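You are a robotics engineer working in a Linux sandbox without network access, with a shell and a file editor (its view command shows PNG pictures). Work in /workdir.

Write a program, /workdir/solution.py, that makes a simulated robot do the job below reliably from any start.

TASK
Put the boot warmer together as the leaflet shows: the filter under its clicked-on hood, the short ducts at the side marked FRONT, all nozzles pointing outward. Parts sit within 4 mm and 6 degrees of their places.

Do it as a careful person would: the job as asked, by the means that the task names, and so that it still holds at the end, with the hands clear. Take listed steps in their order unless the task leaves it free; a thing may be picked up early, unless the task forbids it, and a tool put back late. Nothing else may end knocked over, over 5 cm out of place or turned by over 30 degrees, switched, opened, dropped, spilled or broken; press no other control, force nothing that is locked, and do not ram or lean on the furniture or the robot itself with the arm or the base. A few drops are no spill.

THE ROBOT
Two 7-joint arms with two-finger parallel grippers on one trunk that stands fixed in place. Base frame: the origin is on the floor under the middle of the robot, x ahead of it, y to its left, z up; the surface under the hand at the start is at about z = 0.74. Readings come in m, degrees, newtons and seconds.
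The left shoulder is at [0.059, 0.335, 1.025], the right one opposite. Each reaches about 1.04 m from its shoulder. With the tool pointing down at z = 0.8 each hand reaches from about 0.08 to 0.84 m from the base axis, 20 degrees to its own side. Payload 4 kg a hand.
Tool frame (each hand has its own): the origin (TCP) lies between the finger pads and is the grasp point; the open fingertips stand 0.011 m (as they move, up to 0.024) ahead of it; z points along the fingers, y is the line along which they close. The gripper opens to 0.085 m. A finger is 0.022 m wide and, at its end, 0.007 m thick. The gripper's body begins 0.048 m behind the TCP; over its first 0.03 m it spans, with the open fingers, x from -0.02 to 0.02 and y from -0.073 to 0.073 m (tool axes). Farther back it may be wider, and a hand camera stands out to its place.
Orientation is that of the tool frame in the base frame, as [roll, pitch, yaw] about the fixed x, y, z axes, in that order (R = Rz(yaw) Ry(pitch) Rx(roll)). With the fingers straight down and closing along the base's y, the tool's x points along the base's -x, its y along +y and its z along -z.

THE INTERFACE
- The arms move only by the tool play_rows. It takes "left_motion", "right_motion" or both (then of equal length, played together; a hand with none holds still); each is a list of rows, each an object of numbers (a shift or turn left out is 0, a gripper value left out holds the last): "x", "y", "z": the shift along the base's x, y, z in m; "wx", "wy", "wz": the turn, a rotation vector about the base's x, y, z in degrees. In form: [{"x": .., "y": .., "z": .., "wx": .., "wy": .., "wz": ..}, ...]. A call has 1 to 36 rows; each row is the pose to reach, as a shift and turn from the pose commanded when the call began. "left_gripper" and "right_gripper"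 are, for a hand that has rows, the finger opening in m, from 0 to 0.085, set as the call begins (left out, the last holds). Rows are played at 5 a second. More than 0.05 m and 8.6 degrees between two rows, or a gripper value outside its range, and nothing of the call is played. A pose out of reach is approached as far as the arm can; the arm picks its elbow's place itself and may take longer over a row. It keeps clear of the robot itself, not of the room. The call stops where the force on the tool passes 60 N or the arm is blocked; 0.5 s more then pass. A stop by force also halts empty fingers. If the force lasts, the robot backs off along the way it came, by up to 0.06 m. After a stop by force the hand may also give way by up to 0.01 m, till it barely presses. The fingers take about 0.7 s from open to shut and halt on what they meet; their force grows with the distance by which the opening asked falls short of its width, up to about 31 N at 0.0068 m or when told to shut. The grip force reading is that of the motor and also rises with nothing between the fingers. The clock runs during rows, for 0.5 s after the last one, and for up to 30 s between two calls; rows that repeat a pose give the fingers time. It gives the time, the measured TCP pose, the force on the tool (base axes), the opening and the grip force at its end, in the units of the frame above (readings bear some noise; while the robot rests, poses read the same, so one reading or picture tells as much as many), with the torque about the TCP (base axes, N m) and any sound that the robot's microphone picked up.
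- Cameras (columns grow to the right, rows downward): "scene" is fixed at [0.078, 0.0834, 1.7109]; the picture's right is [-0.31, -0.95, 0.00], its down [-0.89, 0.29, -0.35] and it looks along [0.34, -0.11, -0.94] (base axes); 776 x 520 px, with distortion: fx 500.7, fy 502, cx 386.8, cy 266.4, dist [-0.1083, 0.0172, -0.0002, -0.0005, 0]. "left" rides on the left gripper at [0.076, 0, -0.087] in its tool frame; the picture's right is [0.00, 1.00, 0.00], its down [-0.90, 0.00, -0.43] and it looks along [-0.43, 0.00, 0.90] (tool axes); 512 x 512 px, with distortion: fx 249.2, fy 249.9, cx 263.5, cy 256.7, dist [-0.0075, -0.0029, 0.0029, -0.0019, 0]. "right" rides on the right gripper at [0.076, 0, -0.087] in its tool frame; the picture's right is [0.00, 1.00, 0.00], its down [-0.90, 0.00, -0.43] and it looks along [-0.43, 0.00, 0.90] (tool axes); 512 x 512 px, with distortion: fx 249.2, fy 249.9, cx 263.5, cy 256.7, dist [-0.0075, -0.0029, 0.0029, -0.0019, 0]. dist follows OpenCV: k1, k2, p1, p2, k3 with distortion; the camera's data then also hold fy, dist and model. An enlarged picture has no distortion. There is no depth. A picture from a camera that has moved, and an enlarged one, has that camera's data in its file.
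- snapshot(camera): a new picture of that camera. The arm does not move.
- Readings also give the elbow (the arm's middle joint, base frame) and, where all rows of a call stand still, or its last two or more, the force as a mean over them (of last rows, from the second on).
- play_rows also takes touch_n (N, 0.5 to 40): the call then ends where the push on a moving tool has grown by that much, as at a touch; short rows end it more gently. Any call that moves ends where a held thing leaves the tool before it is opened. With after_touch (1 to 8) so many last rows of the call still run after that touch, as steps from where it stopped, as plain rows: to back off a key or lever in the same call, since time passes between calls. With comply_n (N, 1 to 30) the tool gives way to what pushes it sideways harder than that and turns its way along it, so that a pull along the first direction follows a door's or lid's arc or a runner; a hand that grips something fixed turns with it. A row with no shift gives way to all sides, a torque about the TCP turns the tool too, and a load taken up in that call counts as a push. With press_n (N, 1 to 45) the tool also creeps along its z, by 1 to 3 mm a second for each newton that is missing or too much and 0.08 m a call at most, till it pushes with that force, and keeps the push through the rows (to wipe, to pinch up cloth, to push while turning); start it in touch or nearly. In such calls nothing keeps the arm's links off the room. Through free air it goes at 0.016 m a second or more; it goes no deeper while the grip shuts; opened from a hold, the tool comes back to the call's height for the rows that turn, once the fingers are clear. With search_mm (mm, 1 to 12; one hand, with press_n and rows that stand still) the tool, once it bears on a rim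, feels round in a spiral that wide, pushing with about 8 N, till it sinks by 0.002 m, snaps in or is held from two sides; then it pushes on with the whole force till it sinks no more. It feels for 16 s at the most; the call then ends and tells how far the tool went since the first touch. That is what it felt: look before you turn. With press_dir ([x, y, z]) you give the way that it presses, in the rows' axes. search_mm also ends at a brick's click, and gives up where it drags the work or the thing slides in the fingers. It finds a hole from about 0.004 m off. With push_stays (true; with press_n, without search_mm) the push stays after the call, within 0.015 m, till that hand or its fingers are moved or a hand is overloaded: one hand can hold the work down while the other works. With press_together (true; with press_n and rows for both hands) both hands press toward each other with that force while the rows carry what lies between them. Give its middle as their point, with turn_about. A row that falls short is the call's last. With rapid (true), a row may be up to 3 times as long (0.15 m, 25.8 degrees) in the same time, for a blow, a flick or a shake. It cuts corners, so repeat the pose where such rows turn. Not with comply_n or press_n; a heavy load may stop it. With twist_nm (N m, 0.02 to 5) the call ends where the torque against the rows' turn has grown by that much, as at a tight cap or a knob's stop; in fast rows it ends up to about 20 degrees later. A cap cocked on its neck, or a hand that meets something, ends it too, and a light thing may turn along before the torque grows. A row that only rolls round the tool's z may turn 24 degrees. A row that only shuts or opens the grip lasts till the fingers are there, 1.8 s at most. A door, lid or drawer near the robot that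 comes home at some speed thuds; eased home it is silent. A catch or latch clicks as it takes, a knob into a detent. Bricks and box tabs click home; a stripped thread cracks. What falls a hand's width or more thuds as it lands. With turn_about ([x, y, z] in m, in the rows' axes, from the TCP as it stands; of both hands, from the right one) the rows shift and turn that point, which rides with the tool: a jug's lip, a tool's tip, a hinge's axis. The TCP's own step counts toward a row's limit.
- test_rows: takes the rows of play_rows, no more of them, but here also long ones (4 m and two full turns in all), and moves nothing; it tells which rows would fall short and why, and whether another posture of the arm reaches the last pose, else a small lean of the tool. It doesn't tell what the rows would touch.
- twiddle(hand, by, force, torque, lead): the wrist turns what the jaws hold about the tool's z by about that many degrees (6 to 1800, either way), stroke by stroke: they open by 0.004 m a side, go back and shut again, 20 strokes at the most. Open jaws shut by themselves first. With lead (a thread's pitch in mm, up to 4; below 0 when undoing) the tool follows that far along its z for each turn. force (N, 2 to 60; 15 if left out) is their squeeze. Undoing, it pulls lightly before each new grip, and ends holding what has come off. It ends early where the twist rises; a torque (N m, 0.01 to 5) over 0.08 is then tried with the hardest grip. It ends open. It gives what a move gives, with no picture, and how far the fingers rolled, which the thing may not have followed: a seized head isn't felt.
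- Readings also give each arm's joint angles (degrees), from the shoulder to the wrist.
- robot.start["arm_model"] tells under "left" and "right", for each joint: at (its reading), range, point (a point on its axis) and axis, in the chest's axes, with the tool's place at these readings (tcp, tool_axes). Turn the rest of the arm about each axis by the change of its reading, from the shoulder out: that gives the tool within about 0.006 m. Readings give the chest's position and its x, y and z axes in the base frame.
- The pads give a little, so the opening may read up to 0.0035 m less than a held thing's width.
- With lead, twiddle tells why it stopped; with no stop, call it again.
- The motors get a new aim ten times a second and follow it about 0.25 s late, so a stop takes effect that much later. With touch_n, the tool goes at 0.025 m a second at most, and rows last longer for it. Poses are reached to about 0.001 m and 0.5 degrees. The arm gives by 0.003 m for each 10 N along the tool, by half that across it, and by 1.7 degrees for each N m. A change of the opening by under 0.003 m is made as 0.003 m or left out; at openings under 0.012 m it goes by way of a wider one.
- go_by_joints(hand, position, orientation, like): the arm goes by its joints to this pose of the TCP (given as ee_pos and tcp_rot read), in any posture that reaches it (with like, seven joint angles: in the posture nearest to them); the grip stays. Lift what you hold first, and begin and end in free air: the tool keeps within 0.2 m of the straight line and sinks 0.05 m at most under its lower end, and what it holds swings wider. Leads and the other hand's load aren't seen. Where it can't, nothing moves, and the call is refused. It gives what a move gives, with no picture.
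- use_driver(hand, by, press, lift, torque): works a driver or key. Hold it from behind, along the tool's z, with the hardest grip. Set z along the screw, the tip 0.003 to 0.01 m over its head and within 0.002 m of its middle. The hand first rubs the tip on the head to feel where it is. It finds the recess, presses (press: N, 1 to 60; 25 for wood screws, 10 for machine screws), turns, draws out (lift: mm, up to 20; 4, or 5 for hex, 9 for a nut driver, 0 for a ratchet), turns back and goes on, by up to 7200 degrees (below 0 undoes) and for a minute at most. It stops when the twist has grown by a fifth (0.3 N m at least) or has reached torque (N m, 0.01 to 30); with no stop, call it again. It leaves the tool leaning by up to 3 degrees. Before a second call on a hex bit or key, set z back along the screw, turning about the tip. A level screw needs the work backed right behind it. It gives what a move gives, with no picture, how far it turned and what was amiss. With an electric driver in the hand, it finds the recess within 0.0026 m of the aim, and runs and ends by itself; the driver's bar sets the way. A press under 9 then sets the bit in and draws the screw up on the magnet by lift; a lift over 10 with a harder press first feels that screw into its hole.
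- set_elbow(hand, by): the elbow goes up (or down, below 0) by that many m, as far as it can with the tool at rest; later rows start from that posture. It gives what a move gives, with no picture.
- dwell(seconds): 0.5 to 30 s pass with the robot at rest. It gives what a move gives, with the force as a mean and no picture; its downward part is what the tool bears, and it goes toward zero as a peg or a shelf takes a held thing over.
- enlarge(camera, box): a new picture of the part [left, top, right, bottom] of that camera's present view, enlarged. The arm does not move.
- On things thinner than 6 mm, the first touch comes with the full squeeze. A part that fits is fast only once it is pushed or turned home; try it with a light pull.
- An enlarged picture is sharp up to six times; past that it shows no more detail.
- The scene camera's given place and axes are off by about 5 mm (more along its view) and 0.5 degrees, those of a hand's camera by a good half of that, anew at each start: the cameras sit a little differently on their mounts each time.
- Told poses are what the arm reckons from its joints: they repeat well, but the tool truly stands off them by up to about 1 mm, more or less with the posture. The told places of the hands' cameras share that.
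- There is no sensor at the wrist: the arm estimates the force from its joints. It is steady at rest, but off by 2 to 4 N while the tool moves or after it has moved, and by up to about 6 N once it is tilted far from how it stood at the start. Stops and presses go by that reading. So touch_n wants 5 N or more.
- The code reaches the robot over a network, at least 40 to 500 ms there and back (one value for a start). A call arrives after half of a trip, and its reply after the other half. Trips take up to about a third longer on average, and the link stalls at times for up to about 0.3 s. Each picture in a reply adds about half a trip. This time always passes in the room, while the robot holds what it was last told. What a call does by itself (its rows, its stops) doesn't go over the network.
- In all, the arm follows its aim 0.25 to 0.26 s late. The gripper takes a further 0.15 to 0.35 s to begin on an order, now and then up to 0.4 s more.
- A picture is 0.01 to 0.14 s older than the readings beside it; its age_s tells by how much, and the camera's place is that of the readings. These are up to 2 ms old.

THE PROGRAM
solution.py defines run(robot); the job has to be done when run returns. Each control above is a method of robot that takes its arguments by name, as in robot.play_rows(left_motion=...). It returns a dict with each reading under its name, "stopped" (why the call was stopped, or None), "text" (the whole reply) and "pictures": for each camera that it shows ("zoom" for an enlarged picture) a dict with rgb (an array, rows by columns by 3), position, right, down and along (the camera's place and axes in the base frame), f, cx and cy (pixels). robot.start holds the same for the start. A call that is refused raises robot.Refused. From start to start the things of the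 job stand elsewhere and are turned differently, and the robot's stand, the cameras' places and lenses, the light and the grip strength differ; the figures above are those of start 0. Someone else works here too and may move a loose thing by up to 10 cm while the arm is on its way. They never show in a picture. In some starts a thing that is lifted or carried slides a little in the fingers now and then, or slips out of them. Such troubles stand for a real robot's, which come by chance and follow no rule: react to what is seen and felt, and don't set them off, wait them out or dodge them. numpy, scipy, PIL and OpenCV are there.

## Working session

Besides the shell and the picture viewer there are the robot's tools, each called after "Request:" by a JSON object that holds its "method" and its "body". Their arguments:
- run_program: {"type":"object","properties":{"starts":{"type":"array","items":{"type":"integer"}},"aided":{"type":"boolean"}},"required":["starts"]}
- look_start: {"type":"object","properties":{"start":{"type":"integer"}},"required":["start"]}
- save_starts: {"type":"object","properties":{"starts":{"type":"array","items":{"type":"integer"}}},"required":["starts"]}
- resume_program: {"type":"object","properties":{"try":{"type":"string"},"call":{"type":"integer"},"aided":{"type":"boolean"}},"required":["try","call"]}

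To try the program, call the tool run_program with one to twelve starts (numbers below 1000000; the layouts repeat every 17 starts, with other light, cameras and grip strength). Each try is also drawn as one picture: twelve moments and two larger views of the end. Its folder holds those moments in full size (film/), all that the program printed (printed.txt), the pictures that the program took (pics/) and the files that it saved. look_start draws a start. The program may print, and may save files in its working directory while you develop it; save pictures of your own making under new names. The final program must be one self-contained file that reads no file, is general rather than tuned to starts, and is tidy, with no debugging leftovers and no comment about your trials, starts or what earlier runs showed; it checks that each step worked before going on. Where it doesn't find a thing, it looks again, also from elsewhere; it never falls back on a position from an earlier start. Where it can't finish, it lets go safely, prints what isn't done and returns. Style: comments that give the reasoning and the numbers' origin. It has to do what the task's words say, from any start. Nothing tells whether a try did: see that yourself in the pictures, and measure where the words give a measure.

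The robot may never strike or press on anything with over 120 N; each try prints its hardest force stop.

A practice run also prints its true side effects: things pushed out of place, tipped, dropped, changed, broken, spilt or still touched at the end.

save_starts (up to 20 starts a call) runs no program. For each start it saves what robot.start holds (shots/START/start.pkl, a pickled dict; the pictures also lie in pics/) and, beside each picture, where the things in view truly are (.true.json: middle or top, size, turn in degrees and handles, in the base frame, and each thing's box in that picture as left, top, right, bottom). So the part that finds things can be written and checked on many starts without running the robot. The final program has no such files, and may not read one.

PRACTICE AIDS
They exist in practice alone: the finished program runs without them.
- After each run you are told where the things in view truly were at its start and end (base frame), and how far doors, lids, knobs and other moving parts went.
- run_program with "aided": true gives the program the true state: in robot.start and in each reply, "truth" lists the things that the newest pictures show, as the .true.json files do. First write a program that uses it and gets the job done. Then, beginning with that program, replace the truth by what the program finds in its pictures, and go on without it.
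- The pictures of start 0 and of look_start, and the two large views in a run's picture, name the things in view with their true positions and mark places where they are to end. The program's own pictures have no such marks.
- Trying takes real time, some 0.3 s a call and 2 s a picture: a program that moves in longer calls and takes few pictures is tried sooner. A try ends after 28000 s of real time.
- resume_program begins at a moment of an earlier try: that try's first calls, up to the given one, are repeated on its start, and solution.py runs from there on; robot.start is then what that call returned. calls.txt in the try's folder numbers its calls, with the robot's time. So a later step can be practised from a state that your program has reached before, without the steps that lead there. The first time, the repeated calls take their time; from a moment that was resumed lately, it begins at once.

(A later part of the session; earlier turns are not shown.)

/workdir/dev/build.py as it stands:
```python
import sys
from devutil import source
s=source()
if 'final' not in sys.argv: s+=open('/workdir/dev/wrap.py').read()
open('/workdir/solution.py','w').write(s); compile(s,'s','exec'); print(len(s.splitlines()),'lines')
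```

View /tmp/m.png

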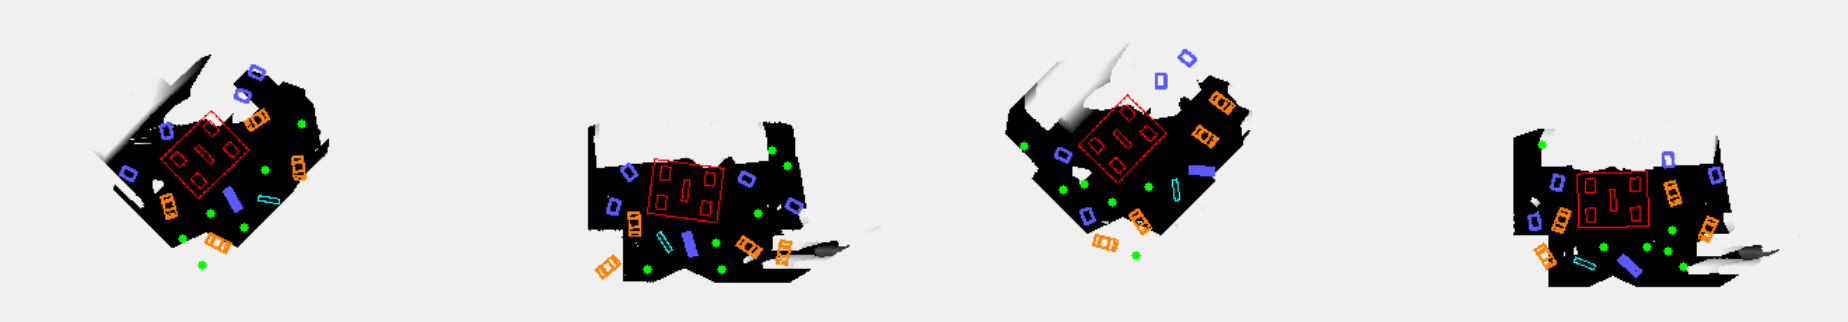

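```bash
cd /workdir/dev && wc -l src/*.py wrap.py build.py && cat src/a_shapes.py src/b_vision.py
```

```text
  249 src/a_shapes.py
  219 src/b_vision.py
  313 src/c_scene.py
  168 src/d_arm.py
  134 src/e_plan.py
  344 src/f_job.py
   80 wrap.py
    5 build.py
 1512 total
"""Put the boot warmer together as its leaflet shows.

The hand cameras survey the table, and models of the base and the ten parts are
fitted to the pictures. The places are then filled in the leaflet's order. Every
pick and every insertion is preceded by a close look and followed by a check;
whatever fails a check leads to a new survey, and the work goes on from what is
really there. Lengths are in metres unless marked MM, angles in degrees, and a
pose is a 4 x 4 matrix in the robot's base frame.
"""
import collections
import functools
import heapq
import itertools

import cv2
import numpy as np
from scipy import ndimage
from scipy.spatial import ConvexHull
from scipy.spatial.transform import Rotation

MM = 0.001
TABLE_Z = 0.74
X, Y, Z = np.eye(3)
SIDE = {"left": 1, "right": -1}


class Trouble(Exception):
    """A step did not go as expected, so the table has to be looked over again."""


# ---------------------------------------------------------------- geometry

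def pose_of(position=(0, 0, 0), rotation=np.eye(3)):
    pose = np.eye(4)
    pose[:3, :3], pose[:3, 3] = rotation, position
    return pose


def turn(axis, degrees):
    return Rotation.from_rotvec(np.multiply(axis, degrees), degrees=True).as_matrix()


def shifted(pose, shift):
    return pose_of(shift) @ pose


def inverse(pose):
    return np.linalg.inv(pose)


def carry(pose, points):
    return points @ pose[:3, :3].T + pose[:3, 3]


def unit(vectors):
    return vectors / (np.linalg.norm(vectors, axis=-1, keepdims=True) + 1e-12)


def wrap(degrees):
    return (degrees + 180) % 360 - 180


def bearing(vector):
    return np.degrees(np.arctan2(vector[1], vector[0]))


def turn_between(a, b):
    """Rotation vector (degrees, base axes) that takes pose a's axes to pose b's."""
    return Rotation.from_matrix(b[:3, :3] @ a[:3, :3].T).as_rotvec(degrees=True)


def apart(a, b):
    """Distance and angle between two poses."""
    return np.linalg.norm(a[:3, 3] - b[:3, 3]), np.linalg.norm(turn_between(a, b))


def box(xs, ys, zs):
    return list(itertools.product(xs, ys, zs))


def rounded(half_x, half_y, radius):
    """Anticlockwise outline of a rectangle with rounded corners."""
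    angles = np.radians([a + b for a in (0, 90, 180, 270) for b in (0, 30, 60, 90)])
    corners = np.repeat([(1, 1), (-1, 1), (-1, -1), (1, -1)], 4, axis=0)
    return corners * [half_x - radius, half_y - radius] + radius * np.c_[np.cos(angles), np.sin(angles)]


def prism(outline, *heights):
    return [(x, y, z) for x, y in outline for z in heights]


def patch(centre, along, across):
    """Corners of a rectangle on a face whose outward normal is along x across."""
    return [centre + a * along + b * across for a, b in ((1, 1), (-1, 1), (-1, -1), (1, -1))]


class Shape:
    """A union of convex solids with dark patches (holes, slits) on its faces, given in mm.

    Points sampled along the edges serve both for matching pictures and for
    collision tests: two convex solids overlap only if an edge of one enters the other.
    """

    def __init__(self, solids, patches=(), spacing=2.5):
        self.solids = [np.array(solid, float) * MM for solid in solids]
        self.planes, edges = [], []
        for corners in self.solids:
            hull = ConvexHull(corners)
            self.planes.append(np.unique(hull.equations.round(7), axis=0))
            normals = hull.equations[:, :3]
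            for i, (triangle, neighbours) in enumerate(zip(hull.simplices, hull.neighbors)):
                edges += [(*corners[np.delete(triangle, k)], normals[i], normals[j], np.zeros(3))
                          for k, j in enumerate(neighbours) if j > i and normals[i] @ normals[j] < 0.9999]
        for corners in patches:
            corners = np.array(corners, float) * MM
            normal = unit(np.cross(corners[1] - corners[0], corners[2] - corners[1]))
            edges += [(a, b, normal, normal, unit(np.cross(normal, b - a)))
                      for a, b in zip(corners, np.roll(corners, -1, axis=0))]
        samples = []
        for a, b, first, second, dark in edges:
            count = int(np.ceil(np.linalg.norm(b - a) / (spacing * MM)))
            samples += [(a + (b - a) * (i + 0.5) / count, unit(b - a), first, second, dark) for i in range(count)]
        points, tangents, first, second, dark = np.array(samples).transpose(1, 0, 2)
        # Where two solids meet, their edges are no edges of the whole.
        step = 0.1 * MM * (first - second)
        real = (np.minimum(self.distance(points + step), self.distance(points - step)) > -0.01 * MM)
        self.points, self.tangents, self.dark_side = points[real], tangents[real], dark[real]
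        self.normals = first[real], second[real]
        self.corners = np.vstack(self.solids)
        self.centre = (self.corners.min(0) + self.corners.max(0)) / 2
        self.radius = np.linalg.norm(self.corners - self.centre, axis=1).max()

    def distance(self, points):
        """Signed distance of points from the shape (a lower bound beside its edges)."""
        return np.min([(points @ p[:, :3].T + p[:, 3]).max(-1) for p in self.planes], axis=0)

    def entry(self, origin, points, grow):
        """Where rays from origin enter the grown shape: 1 at the given points, inf for a miss."""
        nearest = np.full(len(points), np.inf)
        for planes in self.planes:
            slope = (points - origin) @ planes[:, :3].T + 1e-12
            crossing = (grow - planes[:, :3] @ origin - planes[:, 3]) / slope
            enter = np.where(slope < 0, crossing, 0).max(1)
            leave = np.where(slope > 0, crossing, np.inf).min(1)
            nearest = np.minimum(nearest, np.where(enter < leave, enter, np.inf))
        return nearest


class Body:
    """A shape at a pose; kind names its entry in SHAPES, or is None for a hand."""

    def __init__(self, kind, pose, shape=None):
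        self.kind, self.pose, self.shape = kind, pose, shape or SHAPES[kind]

    def at(self, pose):
        return Body(self.kind, pose, self.shape)

    @property
    def centre(self):
        return carry(self.pose, self.shape.centre)

    @property
    def corners(self):
        return carry(self.pose, self.shape.corners)

    def entry(self, origin, points, grow=0.0):
        local = inverse(self.pose)
        return self.shape.entry(carry(local, origin), carry(local, points), grow)

    def clearance(self, others, limit=20 * MM):
        """Smallest gap to the other bodies, counted up to limit."""
        for other in others:
            for a, b in ((self, other), (other, self)):
                points = carry(inverse(b.pose) @ a.pose, a.shape.points)
                low, high = b.shape.corners.min(0) - limit, b.shape.corners.max(0) + limit
                points = points[((points > low) & (points < high)).all(1)]
                if len(points):
                    limit = min(limit, b.shape.distance(points).min())
                if limit < 0:
                    return limit
        return limit


# ---------------------------------------------------------------- the things
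# Sizes in mm, measured in close pictures. Each frame has its origin in the middle
# of the underside as assembled. The base's FRONT and a nozzle's mouth lie toward -y.

BASE_TOP = 56
SOCKET_X, SOCKET_Y = 64, 42
SPIGOT = 16
SOCKETS = [(sx * SOCKET_X, sy * SOCKET_Y) for sy in (1, -1) for sx in (1, -1)]
LABEL = np.array([0, -66, BASE_TOP])


def duct_shape(height):
    return Shape([prism(rounded(12.8, 18.8, 4), 0, SPIGOT), prism(rounded(16.3, 22.3, 6), SPIGOT, height)],
                 [prism(rounded(13.7, 19.7, 4), height), prism(rounded(10.2, 16.2, 2)[::-1], 0)])


def nozzle_shape():
    collar = [(-22.5, SPIGOT), (22.5, SPIGOT), (22.5, 37), (-22.5, 37)]
    head = [(-22.5, 37), (22.5, 37), (22.5, 46.5), (21, 52.5), (19, 56), (9, 71), (6, 74.3), (2, 76),
            (-33.5, 87.6), (-38.4, 84.7), (-43.3, 78), (-44.8, 74.5), (-43.3, 70)]
    slits = [patch(np.array([side * 16.3, y, z]), 1.2 * side * Y, 6 * Z) for side in (1, -1)
             for y, z in ((-28.5, 72), (-20.3, 66.6), (-12.2, 61.2), (-4, 55.8))]
    bodies = [[(x, y, z) for y, z in profile for x in (-16.3, 16.3)] for profile in (collar, head)]
    return Shape([prism(rounded(12.8, 18.8, 4), 0, SPIGOT)] + bodies, slits)


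SHAPES = {
    "base": Shape([box((-99.8, 99.8), (-77.8, 77.8), (0, BASE_TOP))],
                  [patch(np.array([x, y, BASE_TOP]), 13.5 * X, 19.45 * Y) for x, y in SOCKETS]
                  + [patch(BASE_TOP * Z, 7.7 * X, 30.75 * Y)], spacing=3.5),
    "filter": Shape([box((-7, 7), (-30, 30), (0, 50))],
                    [patch(25 * Z + 7 * side * X, 24 * side * Y, 19 * Z) for side in (1, -1)]),
    "hood": Shape([box((-12.5, 12.5), (-35.5, 35.5), (0, 21))],
                  [patch(21 * Z + 6.5 * i * Y, 8 * X, 1.25 * Y) for i in range(-4, 5)]
                  + [patch(0 * Z, 9 * X, -32 * Y)]),
    "long duct": duct_shape(121),
    "short duct": duct_shape(66),
    "nozzle": nozzle_shape(),
}


def finger_reach(gap):
    """How far the fingertips stand ahead of the TCP: they swing on 57 mm links."""
    return (24 - 57.15 + np.sqrt(57.15 ** 2 - (gap / MM / 2 - 6) ** 2)) * MM


@functools.cache
def hand_shape(gap_mm):
    """The hand in its tool frame, from the data sheet and from pictures of one hand by the other."""
    inner, tip = gap_mm / 2, finger_reach(gap_mm * MM) / MM
    solids = [box((-20, 20), (-43, 43), (-96, -46)),              # palm
              prism(rounded(42, 42, 24), -310, -96),              # wrist
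              box((-55, -32), (-16, 16), (-121, -80)),            # plug
              box((62, 98), (-13, 13), (-135, -79)),              # camera
              box((30, 75), (-46, 46), (-163, -135))]             # its mount
    for s in (1, -1):
        finger = [(0, 0), (7, 0), (14, -9), (14, -37.5), (0, -37.5)]
        links = [(inner, tip - 37.5), (inner + 16, tip - 37.5), (inner + 30, tip - 47),
                 (73, -65), (73, -95), (8, -95), (8, -55)]
        solids.append([(x, s * (inner + y), tip + z) for x in (-11, 11) for y, z in finger])
        solids.append([(x, s * y, z) for x in (-20, 20) for y, z in links])
    return Shape(solids, spacing=5)


def hand_body(tool, gap):
    return Body(None, tool, hand_shape(int(round(gap / MM))))
# ---------------------------------------------------------------- pictures

OTHER, TABLE, WHITE, GREY, TEAL, ORANGE, UNSEEN = range(7)
COLOUR = {"base": WHITE, "filter": TEAL, "nozzle": ORANGE, "long duct": GREY, "short duct": GREY, "hood": GREY}


def hue_and_light(rgb):
    """log(red / green), log(blue / green) and the log of the brightness."""
    log = np.log(cv2.GaussianBlur(rgb.astype(np.float32), (0, 0), 1.0) + 4)
    return np.dstack([log[..., 0] - log[..., 1], log[..., 2] - log[..., 1], log.mean(2)])


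def told_pose(picture):
    left, _, right = np.linalg.svd(np.column_stack([picture[axis] for axis in ("right", "down", "along")]))
    return pose_of(picture["position"], left @ right)


class Camera:
    """What is learnt about one hand camera: the table's colour in it and the error of its mount."""

    def __init__(self, picture):
        # The green table is the least red large area in the half that the fingers leave free.
        pixels = hue_and_light(picture["rgb"][:256]).reshape(-1, 3)
        pixels = pixels[pixels[:, 2] > np.percentile(pixels[:, 2], 90) - 1.2]
        self.table = np.median(pixels[pixels[:, 0] < np.percentile(pixels[:, 0], 8) + 0.03], axis=0)
        self.error = np.zeros(6)

    @property
    def correction(self):
        return pose_of(self.error[:3], Rotation.from_rotvec(self.error[3:]).as_matrix())


class View:
    """An undistorted picture with a colour class for each pixel; the hand itself is UNSEEN."""

    def __init__(self, picture, camera, hand):
        self.camera, self.told = camera, told_pose(picture)
        self.focal, self.middle = picture["f"], np.array([picture["cx"], picture["cy"]])
        self.rgb = picture["rgb"].astype(np.float32)
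        red, blue, light = (hue_and_light(self.rgb) - camera.table).transpose(2, 0, 1)
        # Taken relative to the table's, these don't depend on the light or the colour cast. The limits lie
        # midway between the materials' measured values; shade makes the table less blue, and glare more.
        self.labels = np.select([red > 0.4, (red < -0.11) & (light > -1.8),
                                 (blue > 0.16 + 0.15 * light) & ((red < 0.075) | (light < -0.9)),
                                 red < 0.062, blue > red - 0.09],
                                [ORANGE, TEAL, GREY, TABLE, WHITE], OTHER).astype(np.uint8)
        self.labels[self.silhouette(hand, 0.012 * self.focal)] = UNSEEN

    @property
    def pose(self):
        return self.told @ self.camera.correction

    def project(self, points):
        local = carry(inverse(self.pose), points)
        depth = local[..., 2:]
        return self.middle + self.focal * local[..., :2] / np.maximum(depth, MM), depth[..., 0]

    def silhouette(self, body, margin):
        mask = np.zeros(self.rgb.shape[:2], np.uint8)
        for solid in body.shape.solids:
            pixels, depth = self.project(carry(body.pose, solid))
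            if depth.min() > 5 * MM:
                outline = cv2.convexHull(pixels.round().astype(np.int32))
                cv2.fillConvexPoly(mask, outline, 1)
                cv2.polylines(mask, [outline], True, 1, int(2 * margin) + 1)
        return mask > 0

    def onto_plane(self, image, grid, height, outside=0):
        """An image of this view as it falls on the grid's cells at that height."""
        lens = np.array([[self.focal, 0, self.middle[0]], [0, self.focal, self.middle[1]], [0, 0, 1]])
        cells = np.array([[0, grid.step, grid.origin[0]], [grid.step, 0, grid.origin[1]], [0, 0, height], [0, 0, 1]])
        return cv2.warpPerspective(image, lens @ inverse(self.pose)[:3] @ cells, grid.size[::-1],
                                   flags=cv2.WARP_INVERSE_MAP | cv2.INTER_NEAREST, borderValue=outside)

    def first_entry(self, bodies, points, grow):
        """Where the rays to the points first enter any of the bodies (1 at the points)."""
        origin, first = self.pose[:3, 3], np.full(len(points), np.inf)
        rays = unit(points - origin)
        for body in bodies:
            near = np.linalg.norm(np.cross(rays, body.centre - origin), axis=1) < body.shape.radius + 2 * grow
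            if near.any():
                first[near] = np.minimum(first[near], body.entry(origin, points[near], grow))
        return first

    def tally(self, body, others):
        """Labels seen on the body and just around it, where no other body is in the way."""
        pixels, depth = self.project(body.corners)
        size = np.array(self.labels.shape[::-1])
        margin = 6 * MM * self.focal / max(depth.min(), MM)
        low, high = np.maximum(pixels.min(0) - margin, 0), np.minimum(pixels.max(0) + margin, size - 1)
        if depth.min() < 20 * MM or (high <= low).any():
            return np.zeros((2, UNSEEN))
        stride = np.sqrt(np.prod(high - low) / 1200)
        pixels = np.stack(np.meshgrid(*(np.arange(a, b, stride) for a, b in zip(low, high))), -1).reshape(-1, 2)
        labels = self.labels[tuple(pixels.round().astype(int).T[::-1])]
        points = carry(self.pose, np.c_[(pixels - self.middle) / self.focal, np.ones(len(pixels))])
        core, skin, halo = (body.entry(self.pose[:3, 3], points, grow * MM) for grow in (-1, 1.5, 5))
        blocked = self.first_entry(others, points, MM)
        on, around = core < blocked, np.isinf(skin) & np.isfinite(halo) & np.isinf(blocked)
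        area = (stride * depth.mean() / self.focal / MM) ** 2
        return np.array([np.bincount(labels[where], minlength=UNSEEN + 1)[:UNSEEN] * area for where in (on, around)])

    def match(self, body, others, span, by_colour):
        """Find the body's edges within span of where they should be.

        By colour, only the outline is sought, as the end of the body's colour class: rough,
        but hard to mislead. Else all edges are, as the steepest change in the picture.
        Returns the edge points, how their pixels answer to a shift (px/m) and the misses (px, else nan).
        """
        shape, axes, origin = body.shape, body.pose[:3, :3], self.pose[:3, 3]
        points, dark = carry(body.pose, shape.points), shape.dark_side @ axes.T
        first, second = (normals @ axes.T for normals in shape.normals)
        sight = unit(origin - points)
        facing = np.array([(sight * first).sum(1), (sight * second).sum(1)])
        outline = facing.prod(0) < 0
        crease = (facing.min(0) > 0.15) & (((first * second).sum(1) < 0.5) | dark.any(1))
        pixels, depth = self.project(points)
        framed = (depth > 20 * MM) & ((pixels > 3) & (pixels < np.array(self.labels.shape[::-1]) - 4)).all(1)
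        keep = np.flatnonzero(framed & (outline if by_colour else outline | crease))
        across = unit(np.cross(shape.tangents @ axes.T, sight))
        across *= np.where((across * np.where(dark.any(1)[:, None], dark, first + second)).sum(1) < 0, -1, 1)[:, None]
        if by_colour:
            keep = keep[np.isinf(body.entry(origin, points[keep] + 0.6 * MM * across[keep]))]
        else:
            keep = keep[body.entry(origin, points[keep], -0.2 * MM) > 1]
        keep = keep[self.first_entry(others, points[keep], 0.5 * MM) > 1 - MM / depth[keep]]
        if not len(keep):
            return np.zeros((0, 3)), np.zeros((0, 3)), np.zeros(0)
        points, pixels, depth, across = points[keep], pixels[keep], depth[keep], across[keep]
        # "across" is normal to the plane through the camera and the edge, so also to the edge's image.
        planar = across @ self.pose[:3, :2]
        normals = unit(planar)
        response = across * (self.focal / depth / np.linalg.norm(planar, axis=1))[:, None]
        reach = max(span * self.focal / np.median(depth), 2)
        step = max(reach / 12, 0.5)
        offsets = np.arange(-np.ceil(reach / step) - 4, np.ceil(reach / step) + 5) * step
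        line = (pixels[:, None] + offsets[:, None] * normals[:, None]).astype(np.float32)
        labels = cv2.remap(self.labels, line, None, cv2.INTER_NEAREST, borderValue=UNSEEN)
        if by_colour:
            evidence = (labels == COLOUR[body.kind]).astype(float)
            strength = -ndimage.gaussian_filter1d(evidence, 2, axis=1, order=1) / 0.15
        else:
            sideways = (1.5 * normals[:, None, ::-1] * [1, -1]).astype(np.float32)
            rgb = sum(cv2.remap(self.rgb, line + k * sideways, None, cv2.INTER_LINEAR) for k in (-1, 0, 1)) / 3
            slope = ndimage.gaussian_filter1d(rgb, 1.5, axis=1, order=1)
            strength = np.where(dark[keep].any(1)[:, None], -slope.sum(2) / 1.7, np.linalg.norm(slope, axis=2))
            # An edge counts from a slope of 1 % of the brightness a sample; grain gives less.
            strength /= 0.01 * (rgb.mean((1, 2))[:, None] + 30)
        strength[ndimage.maximum_filter1d(labels == UNSEEN, 7, axis=1)] = np.nan
        best = 4 + np.argmax(np.nan_to_num(strength * np.exp(-0.5 * (offsets / reach) ** 2))[:, 4:-4], axis=1)
        before, peak, after = (strength[np.arange(len(best)), best + k] for k in (-1, 0, 1))
        found = (peak > 1) & (peak >= before) & (peak > after)
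        misses = offsets[best] + 0.5 * step * (before - after) / np.where(found, before - 2 * peak + after, 1)
        judged = ~np.isnan(strength[:, len(offsets) // 2])
        return points[judged], response[judged], np.where(found, misses, np.nan)[judged]


def agreement(body, views, others):
    """How well the pictures bear a body out (up to 1), and the area of it that they show (mm2).

    Half is for its colour filling the outline and ending there, half for its edges being in place.
    """
    on, around = sum(view.tally(body, others) for view in views)
    colour = COLOUR[body.kind]
    # Dark panels, slits and holes belong to any part, as long as its own colour shows too.
    own = on[colour] + (min(on[GREY], 2 * on[colour]) if colour != GREY else 0)
    filling = own / (on.sum() + 1) - around[colour] / (around.sum() + 1)
    _, response, misses = map(np.concatenate, zip(*(view.match(body, others, MM, False) for view in views)))
    in_place = abs(misses) < np.maximum(0.8, 0.6 * MM * np.linalg.norm(response, axis=1))
    return (filling + in_place.sum() / (len(misses) + 5)) / 2, on.sum()


# Search spans in mm: first for the outline by colour, then for all edges.
ROUGH = [(9, True), (6, True), (3, True), (2, True)]
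FINE = [(1.8, False), (1.2, False), (0.8, False), (0.8, False)]
# How far a fit may go from its first guess: x, y, z (mm) and turns about them (degrees).
STANDING = (20, 20, 0.05, 0.05, 0.05, 20)
FREE = (20, 20, 20, 20, 20, 20)
# The data sheet gives the hand cameras' places as off by about 3 mm (more along the view) and 0.3 degrees.
MOUNT_SLACK = (2.5, 2.5, 5, 0.3, 0.3, 0.3)
IN_SI = np.repeat([MM, np.pi / 180], 3)


def fit(body, views, others, slack, rounds=ROUGH + FINE, axes=np.eye(3), cameras=()):
    """Move the body till its edges lie on those in the views; the cameras given are corrected with it.

    Returns the moved body and the median distance (mm) from its edges to those found.
    """
    spread = np.concatenate([slack * IN_SI] + [MOUNT_SLACK * IN_SI] * len(cameras))
    state = np.concatenate([np.zeros(6)] + [camera.error for camera in cameras])
    start, centre, residue = body.pose, body.centre, np.inf
    for span, by_colour in rounds:
        rows, misses, scales = [], [], []
        for view in views:
            points, response, miss = view.match(body, others, span * MM, by_colour)
            row = np.zeros((len(miss), len(state)))
            row[:, :6] = np.c_[response @ axes, np.cross(points - body.centre, response) @ axes]
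            if view.camera in cameras:
                first, eye = 6 + 6 * cameras.index(view.camera), view.pose
                row[:, first:first + 6] = -np.c_[response @ eye[:3, :3],
                                                 np.cross(points - eye[:3, 3], response) @ eye[:3, :3]]
            rows.append(row), misses.append(miss), scales.append(np.linalg.norm(response, axis=1) * MM)
        found = ~np.isnan(np.concatenate(misses))
        rows, misses, scales = (np.concatenate(column)[found] for column in (rows, misses, scales))
        if len(misses) < 12:
            return body, np.inf
        # Neighbouring samples share their errors, so each counts as good to 1.5 px only.
        change, weights = np.zeros(len(state)), np.full(len(misses), 1 / 1.5 ** 2)
        for _ in range(5):
            change = np.linalg.solve(rows.T * weights @ rows + np.diag(spread ** -2),
                                     rows.T * weights @ misses - state / spread ** 2)
            left = misses - rows @ change
            weights = 1 / 1.5 ** 2 / (1 + (left / np.maximum(0.4 * span * scales, 4 if by_colour else 1)) ** 2) ** 2
        state, residue = state + change, np.median(abs(left) / scales)
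        spin = Rotation.from_rotvec(axes @ state[3:6]).as_matrix()
        body = body.at(pose_of(centre + axes @ state[:3] - spin @ centre, spin) @ start)
        for camera, error in zip(cameras, state[6:].reshape(-1, 6)):
            camera.error = error
    return body, residue
```

```bash
cd /workdir/dev && cat src/c_scene.py src/d_arm.py
```

```text
# ---------------------------------------------------------------- finding the things

# The leaflet's order: (kind, place on the base in mm, turn). The filter's slot is 34 mm deep,
# a spigot sinks by its length, and a nozzle at the back is turned round to point outward.
PLACES = ([("filter", (0, 0, BASE_TOP - 34), 0), ("hood", (0, 0, BASE_TOP), 0)]
          + [("long duct" if y > 0 else "short duct", (x, y, BASE_TOP - SPIGOT), 0) for x, y in SOCKETS]
          + [("nozzle", (x, y, BASE_TOP - 2 * SPIGOT + (121 if y > 0 else 66)), 180 if y > 0 else 0)
             for x, y in SOCKETS])
# For each place, the earlier one that it goes onto.
GOES_ON = {1: 0, 6: 2, 7: 3, 8: 4, 9: 5}
# Turns that leave a part looking and working the same.
HALF_TURN = pose_of(rotation=turn(Z, 180))
FILTER_OVER = pose_of(50 * MM * Z, turn(X, 180))
ALIKE = {kind: [np.eye(4), HALF_TURN] for kind in SHAPES}
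ALIKE.update(nozzle=[np.eye(4)], filter=[np.eye(4), HALF_TURN, FILTER_OVER, HALF_TURN @ FILTER_OVER])
# The faces that a part can rest on, as the direction in its frame that then points down.
RESTS = {kind: [-Z, X, Y, Z] for kind in SHAPES}
RESTS.update(filter=[-Z, X, Y], nozzle=[-Z, X, -X, Y, (0, -0.93, -0.36), (0, 0.83, 0.55), (0, 0.31, 0.95)])


def seat(base, place):
    kind, position, yaw = PLACES[place]
    return Body(kind, base.pose @ pose_of(np.array(position) * MM, turn(Z, yaw)))


def resting(kind, down, yaw, middle, level):
    """The part lying with that direction down on a level, its middle over (x, y)."""
    axes = turn(Z, yaw) @ Rotation.align_vectors([-Z], [unit(np.array(down, float))])[0].as_matrix()
    body = Body(kind, pose_of(rotation=axes))
    return body.at(pose_of([*(middle - body.centre[:2]), level - body.corners[:, 2].min()], axes))


def lean_of(body):
    """Degrees by which a part is off upright."""
    return min(np.degrees(np.arccos(np.clip((body.pose @ same)[2, 2], -1, 1))) for same in ALIKE[body.kind])


def offset(body, goal):
    """Distance of the middles and angle between a part and its goal, whichever way round it is."""
    angle = min(apart(body.pose @ same, goal.pose)[1] for same in ALIKE[body.kind])
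    return np.linalg.norm(body.centre - goal.centre), angle


class Grid:
    """Square cells over all of the table that the arms can reach; rows run along x."""

    def __init__(self, step):
        self.step, self.origin = step, np.array([0.12, -0.66])
        self.size = (int(0.92 / step), int(1.32 / step))

    def cell(self, points):
        cells = np.rint((points[..., :2] - self.origin) / self.step).astype(int)
        return tuple(np.moveaxis(np.clip(cells, 0, np.array(self.size) - 1), -1, 0))

    def point(self, cell):
        return self.origin + self.step * np.array(cell)


GRID = Grid(4 * MM)
LAYER, LAYERS = 6 * MM, 40


def find_base(views):
    """The base, or None: a white plate 56 mm up with dark holes at the right places."""
    level, shape = TABLE_Z + BASE_TOP * MM, SHAPES["base"]
    labels = np.array([view.onto_plane(view.labels, GRID, level, UNSEEN) for view in views])
    seen = np.maximum((labels != UNSEEN).sum(0), 1)
    white, table, dark = ((np.isin(labels, which).sum(0) / seen).astype(np.float32)
                          for which in (WHITE, TABLE, (GREY, ORANGE, TEAL)))
    cells = np.stack(np.mgrid[-36:37, -36:37, :1], -1)[:, :, 0] * GRID.step
    guesses = []
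    for yaw in range(0, 180, 4):
        x, y = abs(cells @ turn(Z, yaw) / MM)[..., :2].transpose(2, 0, 1)
        holes = (abs(x - SOCKET_X) < 11) & (abs(y - SOCKET_Y) < 17) | (x < 6) & (y < 28)
        top, rim = (x < 98) & (y < 76) & ~holes, (x < 116) & (y < 94) & ((x > 102) | (y > 80))
        holes, top, rim = (mask / mask.sum() for mask in (holes, top, rim))
        score = (cv2.filter2D(white, -1, top - holes / 2 - rim / 2) + cv2.filter2D(dark, -1, holes / 2)
                 - cv2.filter2D(table, -1, top + holes))
        cell = np.unravel_index(score.argmax(), score.shape)
        guesses.append((score[cell], yaw, GRID.point(cell)))
    score, yaw, middle = max(guesses, key=lambda guess: guess[0])
    # A blank sheet such as the leaflet scores under 0.4, the base with every part on it over 0.5.
    if score < 0.45:
        return None
    return fit(Body("base", pose_of([*middle, TABLE_Z], turn(Z, yaw)), shape), views, [], STANDING,
               [(8, False), (5, False), (3, False), (2, False)])[0]


def face_front(base, views):
    """The base with its -y toward the dark FRONT label, or None if the label doesn't show."""
    strip = np.array(box(np.linspace(-20, 20, 15), (-4, 0, 4), (0,)))
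    contrasts = []
    for way in ALIKE["base"]:
        ratios = []
        for view in views:
            light = []
            for spot in (LABEL, LABEL + 20 * Y):
                pixels = view.project(carry(base.pose @ way, (spot + strip) * MM))[0].astype(np.float32)[None]
                labels = cv2.remap(view.labels, pixels, None, cv2.INTER_NEAREST, borderValue=UNSEEN)
                light.append(np.median(cv2.remap(view.rgb[..., 1], pixels, None, cv2.INTER_LINEAR))
                             if (labels != UNSEEN).all() else np.nan)
            if not np.isnan(light).any() and (labels == WHITE).mean() > 0.8:
                ratios.append(light[0] / light[1])
        # A part can hide the white in one view, but nothing can make the label look white.
        contrasts.append(max(ratios, default=np.nan))
    front = np.argmin(contrasts)
    return base.at(base.pose @ ALIKE["base"][front]) if contrasts[1 - front] - contrasts[front] > 0.12 else None


def colour_volume(views, colour, known):
    """For cells stacked over the table: 1 where all views show that colour, down to -1 where they show the table."""
    votes = np.zeros((LAYERS, *GRID.size), np.float32)
    seen = np.zeros_like(votes)
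    for view in views:
        evidence = np.select([view.labels == colour, view.labels == TABLE, view.labels == WHITE,
                              view.labels == OTHER, view.labels == UNSEEN], [1, -2, -0.5, -0.5, np.nan], 0)
        for body in known[1:]:
            evidence[view.silhouette(body, 2) & (view.labels != UNSEEN)] = 0
        evidence = evidence.astype(np.float32)
        for layer in range(len(votes)):
            plane = view.onto_plane(evidence, GRID, TABLE_Z + (layer + 0.5) * LAYER, np.nan)
            votes[layer] += np.nan_to_num(plane)
            seen[layer] += ~np.isnan(plane)
    return np.clip(votes / np.maximum(seen, 2), -1, 1)


@functools.cache
def probes(kind):
    """Points just inside a part's skin and just outside it."""
    shape = SHAPES[kind]
    points = shape.centre + np.random.default_rng(0).uniform(-1, 1, (40000, 3)) * (shape.radius + 10 * MM)
    depth = shape.distance(points) / MM
    return points[(depth > -6) & (depth < -2)][:70], points[(depth > 4) & (depth < 10)][:70]


def guesses_at(volume, cell, kinds, level):
    """The few resting poses near that cell that suit the volume best and differ clearly."""
    shifts = np.mgrid[-10:11, -10:11].reshape(2, -1, 1)
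    ranked = []
    for kind in kinds:
        for down, yaw in itertools.product(RESTS[kind], range(0, 360, 15)):
            body = resting(kind, down, yaw, GRID.point(cell), level)
            means = []
            for points in probes(kind):
                points = carry(body.pose, points)
                points = points[points[:, 2] > level]
                layers = np.minimum((points[:, 2] - TABLE_Z) // LAYER, len(volume) - 1).astype(int)
                rows, columns = (np.clip(c + s, 0, n - 1) for c, s, n in zip(GRID.cell(points), shifts, GRID.size))
                means.append(volume[layers, rows, columns].mean(1))
            # Inside counts for more: seen from above, the volume trails off over and under a part.
            score = means[0] - 0.5 * means[1] + 0.1 * (lean_of(body) < 1)
            ranked.append((score.max(), body.at(shifted(body.pose, [*shifts[:, score.argmax(), 0] * GRID.step, 0]))))
    ranked.sort(key=lambda entry: -entry[0])
    guesses = []
    for score, body in ranked:
        if len(guesses) == 12 or score < max(0.3, ranked[0][0] - 0.35):
            break
        if all(guess.kind != body.kind or offset(guess, body)[1] > 35 for guess in guesses):
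            guesses.append(body)
    return guesses


def slack_of(body):
    """A standing part has only x, y and its turn free; a fallen one may also lie aslant."""
    return STANDING if lean_of(body) < 1 else (20, 20, 3, 5, 5, 20)


def identify(guesses, views, known):
    """The fitted guess that the views bear out best, or None."""
    fitted = []
    for loosened in (False, True):
        for guess in guesses:
            body = fit(guess, views, known, FREE if loosened else slack_of(guess), ROUGH * (1 + loosened) + FINE[:2])[0]
            score, area = agreement(body, views, known)
            # 1500 mm2 is about one whole view of the smallest part; nothing lies inside another thing.
            if area > 1500 and body.clearance(known) > -3 * MM and body.corners[:, 2].min() > TABLE_Z - 5 * MM:
                fitted.append((score + 0.02 * (lean_of(body) < 1), body))
        score, body = max(fitted, key=lambda entry: entry[0], default=(0, None))
        if score > 0.7:
            break
    return body if score > 0.6 else None


def find_parts(views, known):
    """The loose parts, given the base (first) and the parts that sit on it."""
    known, first_loose = list(known), len(known)
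    to_base = inverse(known[0].pose)
    cells = np.stack(np.indices(GRID.size), -1) * GRID.step + GRID.origin
    on_base = (abs(cells @ to_base[:2, :2].T + to_base[:2, 3]) < SHAPES["base"].corners[:, :2].max(0)).all(-1)
    # Parts stand on the table; dark things on the floor or drawn on the leaflet have none around them.
    table = np.any([view.onto_plane(view.labels, GRID, TABLE_Z) == TABLE for view in views], axis=0) | on_base
    likely = np.clip(4 * ndimage.uniform_filter(table.astype(float), 27) - 0.8, 0, 1)
    # Grey comes last: by then the dark slits and panels of the others are accounted for.
    for colour in (ORANGE, TEAL, GREY):
        tried, volume = np.zeros(GRID.size, bool), None
        for _ in range(24):
            kinds = [kind for kind in COLOUR if COLOUR[kind] == colour
                     and sum(place[0] == kind for place in PLACES) > sum(body.kind == kind for body in known)]
            if not kinds:
                break
            if volume is None:
                volume = colour_volume(views, colour, known)
                volume[:int(BASE_TOP * MM / LAYER), on_base] = -1
                # Against its surroundings, so that wide areas of one colour (the floor) don't stand out.
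                peaks = ndimage.gaussian_filter(np.maximum(volume, 0), 1.5).max(0)
                peaks = (peaks - 0.5 * ndimage.uniform_filter(peaks, 35)) * likely
            cell = np.unravel_index(np.where(tried, 0, peaks).argmax(), GRID.size)
            if peaks[cell] < 0.12:
                break
            level = TABLE_Z + on_base[cell] * BASE_TOP * MM
            body = identify(guesses_at(volume, cell, kinds, level), views, known)
            if body:
                known.append(body)
                volume = None
            else:
                tried |= np.linalg.norm(cells - cells[cell], axis=-1) < 35 * MM
    return known[first_loose:]


def find_seated(views, base, expected):
    """The parts that sit in their places, by place; those expected count as hiding others at first."""
    seated = {place: seat(base, place) for place in expected}
    for _ in range(2):
        found = {}
        for place in range(len(PLACES)):
            others = [base] + [body for other, body in seated.items() if other != place and (place, other) != (1, 0)]
            body = seated_fit(seat(base, place), views, others)
            if body:
                found[place] = body
        # What a part sits on may be hidden under it.
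        seated = {GOES_ON[place]: seat(base, GOES_ON[place]) for place in found if place in GOES_ON} | found
    return seated


def seated_fit(goal, views, others):
    """The part as it sits at its goal, or None if the views don't show it within 3 mm and 4 degrees."""
    body = fit(goal, views, others, (2, 2, 2, 2, 2, 3), [(3, False)] + FINE)[0]
    score, area = agreement(body, views, others)
    distance, angle = offset(body, goal)
    if score > 0.55 and area > 400 and distance < 3 * MM and angle < 4:
        return fit(goal, views, others, (1, 1, 0.05, 0.05, 0.05, 1.5), FINE)[0]
    return None


class Scene:
    """What stands where: the base, the seated parts by place, the loose ones, and room that is not known to be free."""

    def __init__(self, views, base, expected):
        self.base = base
        self.seated = find_seated(views, base, expected)
        self.loose = find_parts(views, [base, *self.seated.values()])
        # A cell is free if any view sees the table or a known thing through it.
        self.unknown = np.ones((LAYERS, *GRID.size), bool)
        for view in views:
            clear = view.labels == TABLE
            for body in self.bodies():
                clear |= view.silhouette(body, 2) & (view.labels != UNSEEN)
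            clear = cv2.morphologyEx(clear.astype(np.uint8), cv2.MORPH_OPEN, np.ones((3, 3)))
            for layer in range(LAYERS):
                self.unknown[layer] &= view.onto_plane(clear, GRID, TABLE_Z + (layer + 0.5) * LAYER) == 0

    def bodies(self, but=None):
        return [body for body in (self.base, *self.seated.values(), *self.loose) if body is not but]

    def in_unknown(self, points):
        layers = np.maximum((points[..., 2] - TABLE_Z) // LAYER, 0).astype(int)
        return self.unknown[(np.minimum(layers, LAYERS - 1), *GRID.cell(points))] & (layers < LAYERS)

    def move_base(self, base):
        shift = base.pose @ inverse(self.base.pose)
        self.base = base
        self.seated = {place: body.at(shift @ body.pose) for place, body in self.seated.items()}

    def free_spots(self):
        """Up to six middles of bare table, well within reach and as far as may be from everything."""
        cells = np.stack(np.indices(GRID.size), -1) * GRID.step + GRID.origin
        bare = ndimage.binary_closing(~self.unknown[0], iterations=2)
        for body in self.bodies():
            outline = cv2.convexHull(np.column_stack(GRID.cell(body.corners)[::-1]).astype(np.int32))
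            bare &= cv2.fillConvexPoly(np.zeros(GRID.size, np.uint8), outline, 1) == 0
        room = ndimage.distance_transform_edt(bare) * GRID.step
        merit = np.minimum(room, 0.09) - 0.15 * np.linalg.norm(cells - [0.42, self.base.centre[1]], axis=-1)
        merit[room < 0.04] = -np.inf
        spots = []
        while len(spots) < 6 and np.isfinite(merit.max()):
            spots.append(cells[np.unravel_index(merit.argmax(), GRID.size)])
            merit[np.linalg.norm(cells - spots[-1], axis=-1) < 0.06] = -np.inf
        return spots

    def gone_from(self, view, held):
        """The known things whose colour is missing where the view should show it."""
        gone = []
        for body in self.bodies():
            on = view.tally(body, self.bodies(but=body) + held)[0]
            if on.sum() > 800 and on[COLOUR[body.kind]] + on[GREY] * (COLOUR[body.kind] != GREY) < 0.6 * on.sum():
                gone.append(body.kind)
        return gone

    def stray_area(self, view, held):
        """Area (mm2) of the largest patch of a part's colour where the view should show bare table."""
        stray = np.isin(view.labels, (GREY, TEAL, ORANGE))
        for body in self.bodies() + held:
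            stray &= ~view.silhouette(body, 5)
        stray = cv2.morphologyEx(stray.astype(np.uint8), cv2.MORPH_OPEN, np.ones((7, 7)))
        rows, columns = np.nonzero(stray)
        rays = np.c_[(np.c_[columns, rows] - view.middle) / view.focal, np.ones(len(rows))] @ view.pose[:3, :3].T
        eye, fall = view.pose[:3, 3], np.minimum(rays[:, 2], -0.01)
        for height in TABLE_Z + LAYER * np.arange(0.5, LAYERS, 2):
            if height < eye[2]:
                hidden = self.in_unknown(eye + rays * ((height - eye[2]) / fall)[:, None])
                stray[rows[hidden], columns[hidden]] = 0
        areas = cv2.connectedComponentsWithStats(stray)[2][1:, cv2.CC_STAT_AREA]
        return areas.max(initial=0) * ((eye[2] - TABLE_Z) / view.focal / MM) ** 2
# ---------------------------------------------------------------- the arms

# From the arm model: shoulder to elbow, elbow to wrist, and wrist to TCP.
UPPER_ARM, FOREARM, HAND_LENGTH = 0.4208, 0.3143, 0.3095
# Shoulder-to-wrist distances that the arm follows; stretched straight it would be 0.735.
NEAREST, FARTHEST = 0.28, 0.722


def shoulder(side):
    return np.array([0.059, 0.335 * SIDE[side], 1.025])


def hand_down(position, heading, tilt=0):
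    """Fingers down, with the camera on the heading's side and the hand leaning that way by tilt."""
    return pose_of(position, turn(Z, heading) @ turn(Y, tilt) @ turn(X, 180))


def posture(side, tools):
    """With the elbow up: the wrists, their distances from the shoulder, and the wrist's bend and roll."""
    wrists = tools[..., :3, 3] - HAND_LENGTH * tools[..., :3, 2]
    length = np.linalg.norm(wrists - shoulder(side), axis=-1, keepdims=True)
    outward = unit(wrists - shoulder(side))
    along = (UPPER_ARM ** 2 - FOREARM ** 2 + length ** 2) / (2 * length)
    lift = np.sqrt(np.maximum(UPPER_ARM ** 2 - along ** 2, 0))
    forearm = unit(outward * (length - along) - unit(Z - outward * outward[..., 2:]) * lift)
    x, y, z = np.moveaxis(np.einsum("...i,...ij->...j", forearm, tools[..., :3, :3]), -1, 0)
    return wrists, length[..., 0], np.degrees(np.arccos(np.clip(z, -1, 1))), np.degrees(np.arctan2(-y, x))


def within_reach(side, tool):
    """The pose, shifted level toward or away from the shoulder if the arm could not follow it."""
    line = posture(side, tool)[0] - shoulder(side)
    least, most = np.sqrt(np.maximum(np.square([NEAREST, FARTHEST]) - line[2] ** 2, 0.01))
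    radius = np.linalg.norm(line[:2])
    return shifted(tool, [*(line[:2] * (np.clip(radius, least, most) / radius - 1)), 0])


def line_between(start, goal, swing=0.0, step=35 * MM):
    """Poses from start to goal, no more than a row apart, that swing by so many degrees about the vertical."""
    rest = turn_between(start, pose_of(rotation=turn(Z, -swing)) @ goal)
    shift = goal[:3, 3] - start[:3, 3]
    count = int(np.ceil(max(np.linalg.norm(shift) / step, np.hypot(swing, np.linalg.norm(rest)) / 7.5, 1)))
    return [pose_of(start[:3, 3] + shift * s, turn(Z, swing * s) @ turn(rest, s) @ start[:3, :3])
            for s in np.arange(1, count + 1) / count]


class Arm:
    """One arm with its gripper and camera. Both arms share the latest readings."""

    def __init__(self, robot, readings, side):
        self.robot, self.readings, self.side = robot, readings, side
        self.held = None  # the part in the fingers, posed in the tool frame
        self.heard = []
        picture = self.picture([0, 0, 512, 512])
        self.camera = Camera(picture)
        self.mount = inverse(self.tool) @ told_pose(picture)
        self.focal, self.middle = picture["f"], np.array([picture["cx"], picture["cy"]])

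    @property
    def tool(self):
        axes = Rotation.from_euler("xyz", self.readings[self.side + "_tcp_rot"], degrees=True)
        return pose_of(self.readings[self.side + "_ee_pos"], axes.as_matrix())

    @property
    def gap(self):
        return self.readings[self.side + "_finger_gap"]

    def load(self, tool=None):
        """The held part, if any, in a list, as it stands with the tool at that pose."""
        return [self.held.at((self.tool if tool is None else tool) @ self.held.pose)] if self.held else []

    def picture(self, frame):
        return self.robot.enlarge(camera=self.side, box=frame)["pictures"]["zoom"]

    def look(self, *bodies):
        """A view of these bodies, enlarged up to five times; without any, the whole picture."""
        frame = [0, 0, 512, 512]
        if bodies:
            local = carry(inverse(self.tool @ self.mount), np.vstack([body.corners for body in bodies]))
            pixels = np.clip(self.middle + self.focal * local[:, :2] / np.maximum(local[:, 2:], MM), 0, 512)
            size = int(np.clip(np.ptp(pixels, axis=0).max() + 50, 104, 512))
            corner = np.clip((pixels.min(0) + pixels.max(0) - size) / 2, 0, 512 - size).astype(int)
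            frame = [*corner.tolist(), *(corner + size).tolist()]
        return View(self.picture(frame), self.camera, hand_body(self.tool, self.gap))

    def play(self, poses, gap=None, **options):
        """Run through the poses; returns why the arm stopped early, or None."""
        if gap is not None:
            options[self.side + "_gripper"] = float(gap)
        # 20 rows turn by 150 degrees at most, so their rotation vectors are unambiguous.
        for first in range(0, len(poses), 20):
            now = self.tool
            rows = [dict(zip(("x", "y", "z", "wx", "wy", "wz"),
                             map(float, [*(pose[:3, 3] - now[:3, 3]), *turn_between(now, pose)])))
                    for pose in poses[first:first + 20]]
            try:
                reply = self.robot.play_rows(**{self.side + "_motion": rows}, **options)
            except self.robot.Refused as refusal:
                raise Trouble(f"a move was refused: {refusal}") from refusal
            self.readings.update(reply)
            self.heard.append(str(reply.get("heard")))
            if self.held and self.gap < 6 * MM:
                kind, self.held = self.held.kind, None
                raise Trouble(f"the {kind} slipped out of the fingers")
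            if reply["stopped"]:
                return reply["stopped"]
        return None

    def follow(self, poses, gap=None):
        """Move through free air; any stop or falling short is trouble."""
        poses = [within_reach(self.side, pose) for pose in poses]
        stop = self.play(poses, gap)
        distance, angle = apart(self.tool, poses[-1])
        if stop or distance > 12 * MM or angle > 5:
            raise Trouble(f"the {self.side} hand did not get through: {stop or 'out of reach'}")

    def move(self, goal, gap=None):
        """Go straight to a pose and come to rest; the two extra rows let the arm's lag run out."""
        self.follow(line_between(self.tool, goal) + [goal] * 2, gap)

    def settle(self, goal):
        """Go to a pose as exactly as the arm can, correcting by the pose that it reports."""
        for _ in range(3):
            self.move(goal)
            distance, angle = apart(self.tool, goal)
            if distance < 0.5 * MM and angle < 0.4:
                return
        if distance > 1.5 * MM or angle > 1.5:
            raise Trouble(f"the {self.side} hand cannot take up its pose")

    def feel_down(self, goal):
        """Go slowly to a pose until something is touched; returns how far above it the tool is then."""
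        # 8 N is well over the force reading's error, and in rows of 3 mm the arm's lag adds little to it.
        self.play(line_between(self.tool, goal, step=3 * MM), touch_n=8)
        return self.tool[2, 3] - goal[2, 3]

    def press(self, force, **options):
        self.play([self.tool] * 4, press_n=force, press_dir=[0, 0, -1], **options)

    def set_gap(self, gap):
        self.play([self.tool], gap)

    def is_clear(self, tool, obstacles, floor):
        moving = [hand_body(tool, self.gap)] + self.load(tool)
        return all(body.corners[:, 2].min() > floor and body.clearance(obstacles) > 14 * MM for body in moving)

    def travel(self, goal, obstacles, floor):
        """Go up, across above floor and the obstacles, and down to the lowest clear pose over goal."""
        start = self.tool
        while goal[2, 3] < 1.15 and not self.is_clear(within_reach(self.side, goal), obstacles, floor):
            goal = shifted(goal, 10 * MM * Z)
        # The last joint ends at 175 degrees either way, which decides the way round.
        rolled = self.readings[self.side + "_joint angles"][6] * SIDE[self.side]
        swing = wrap(bearing(goal[:3, 1]) - bearing(start[:3, 1]))

        def worst_roll(poses):
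            return abs(np.unwrap([rolled, *posture(self.side, np.array(poses))[3]], period=360)).max()

        for level in np.arange(max(start[2, 3], goal[2, 3]), 1.3, 15 * MM):
            ends = [shifted(pose, (level - pose[2, 3]) * Z) for pose in (start, goal)]
            across = min(([within_reach(self.side, pose) for pose in [ends[0]] + line_between(*ends, swing + extra)]
                          for extra in (0, 360, -360)), key=worst_roll)
            if all(self.is_clear(pose, obstacles, floor) for pose in across):
                break
        if level > start[2, 3] + MM:
            self.follow(line_between(start, ends[0]))
        self.follow(across[1:])
        self.move(goal)
```

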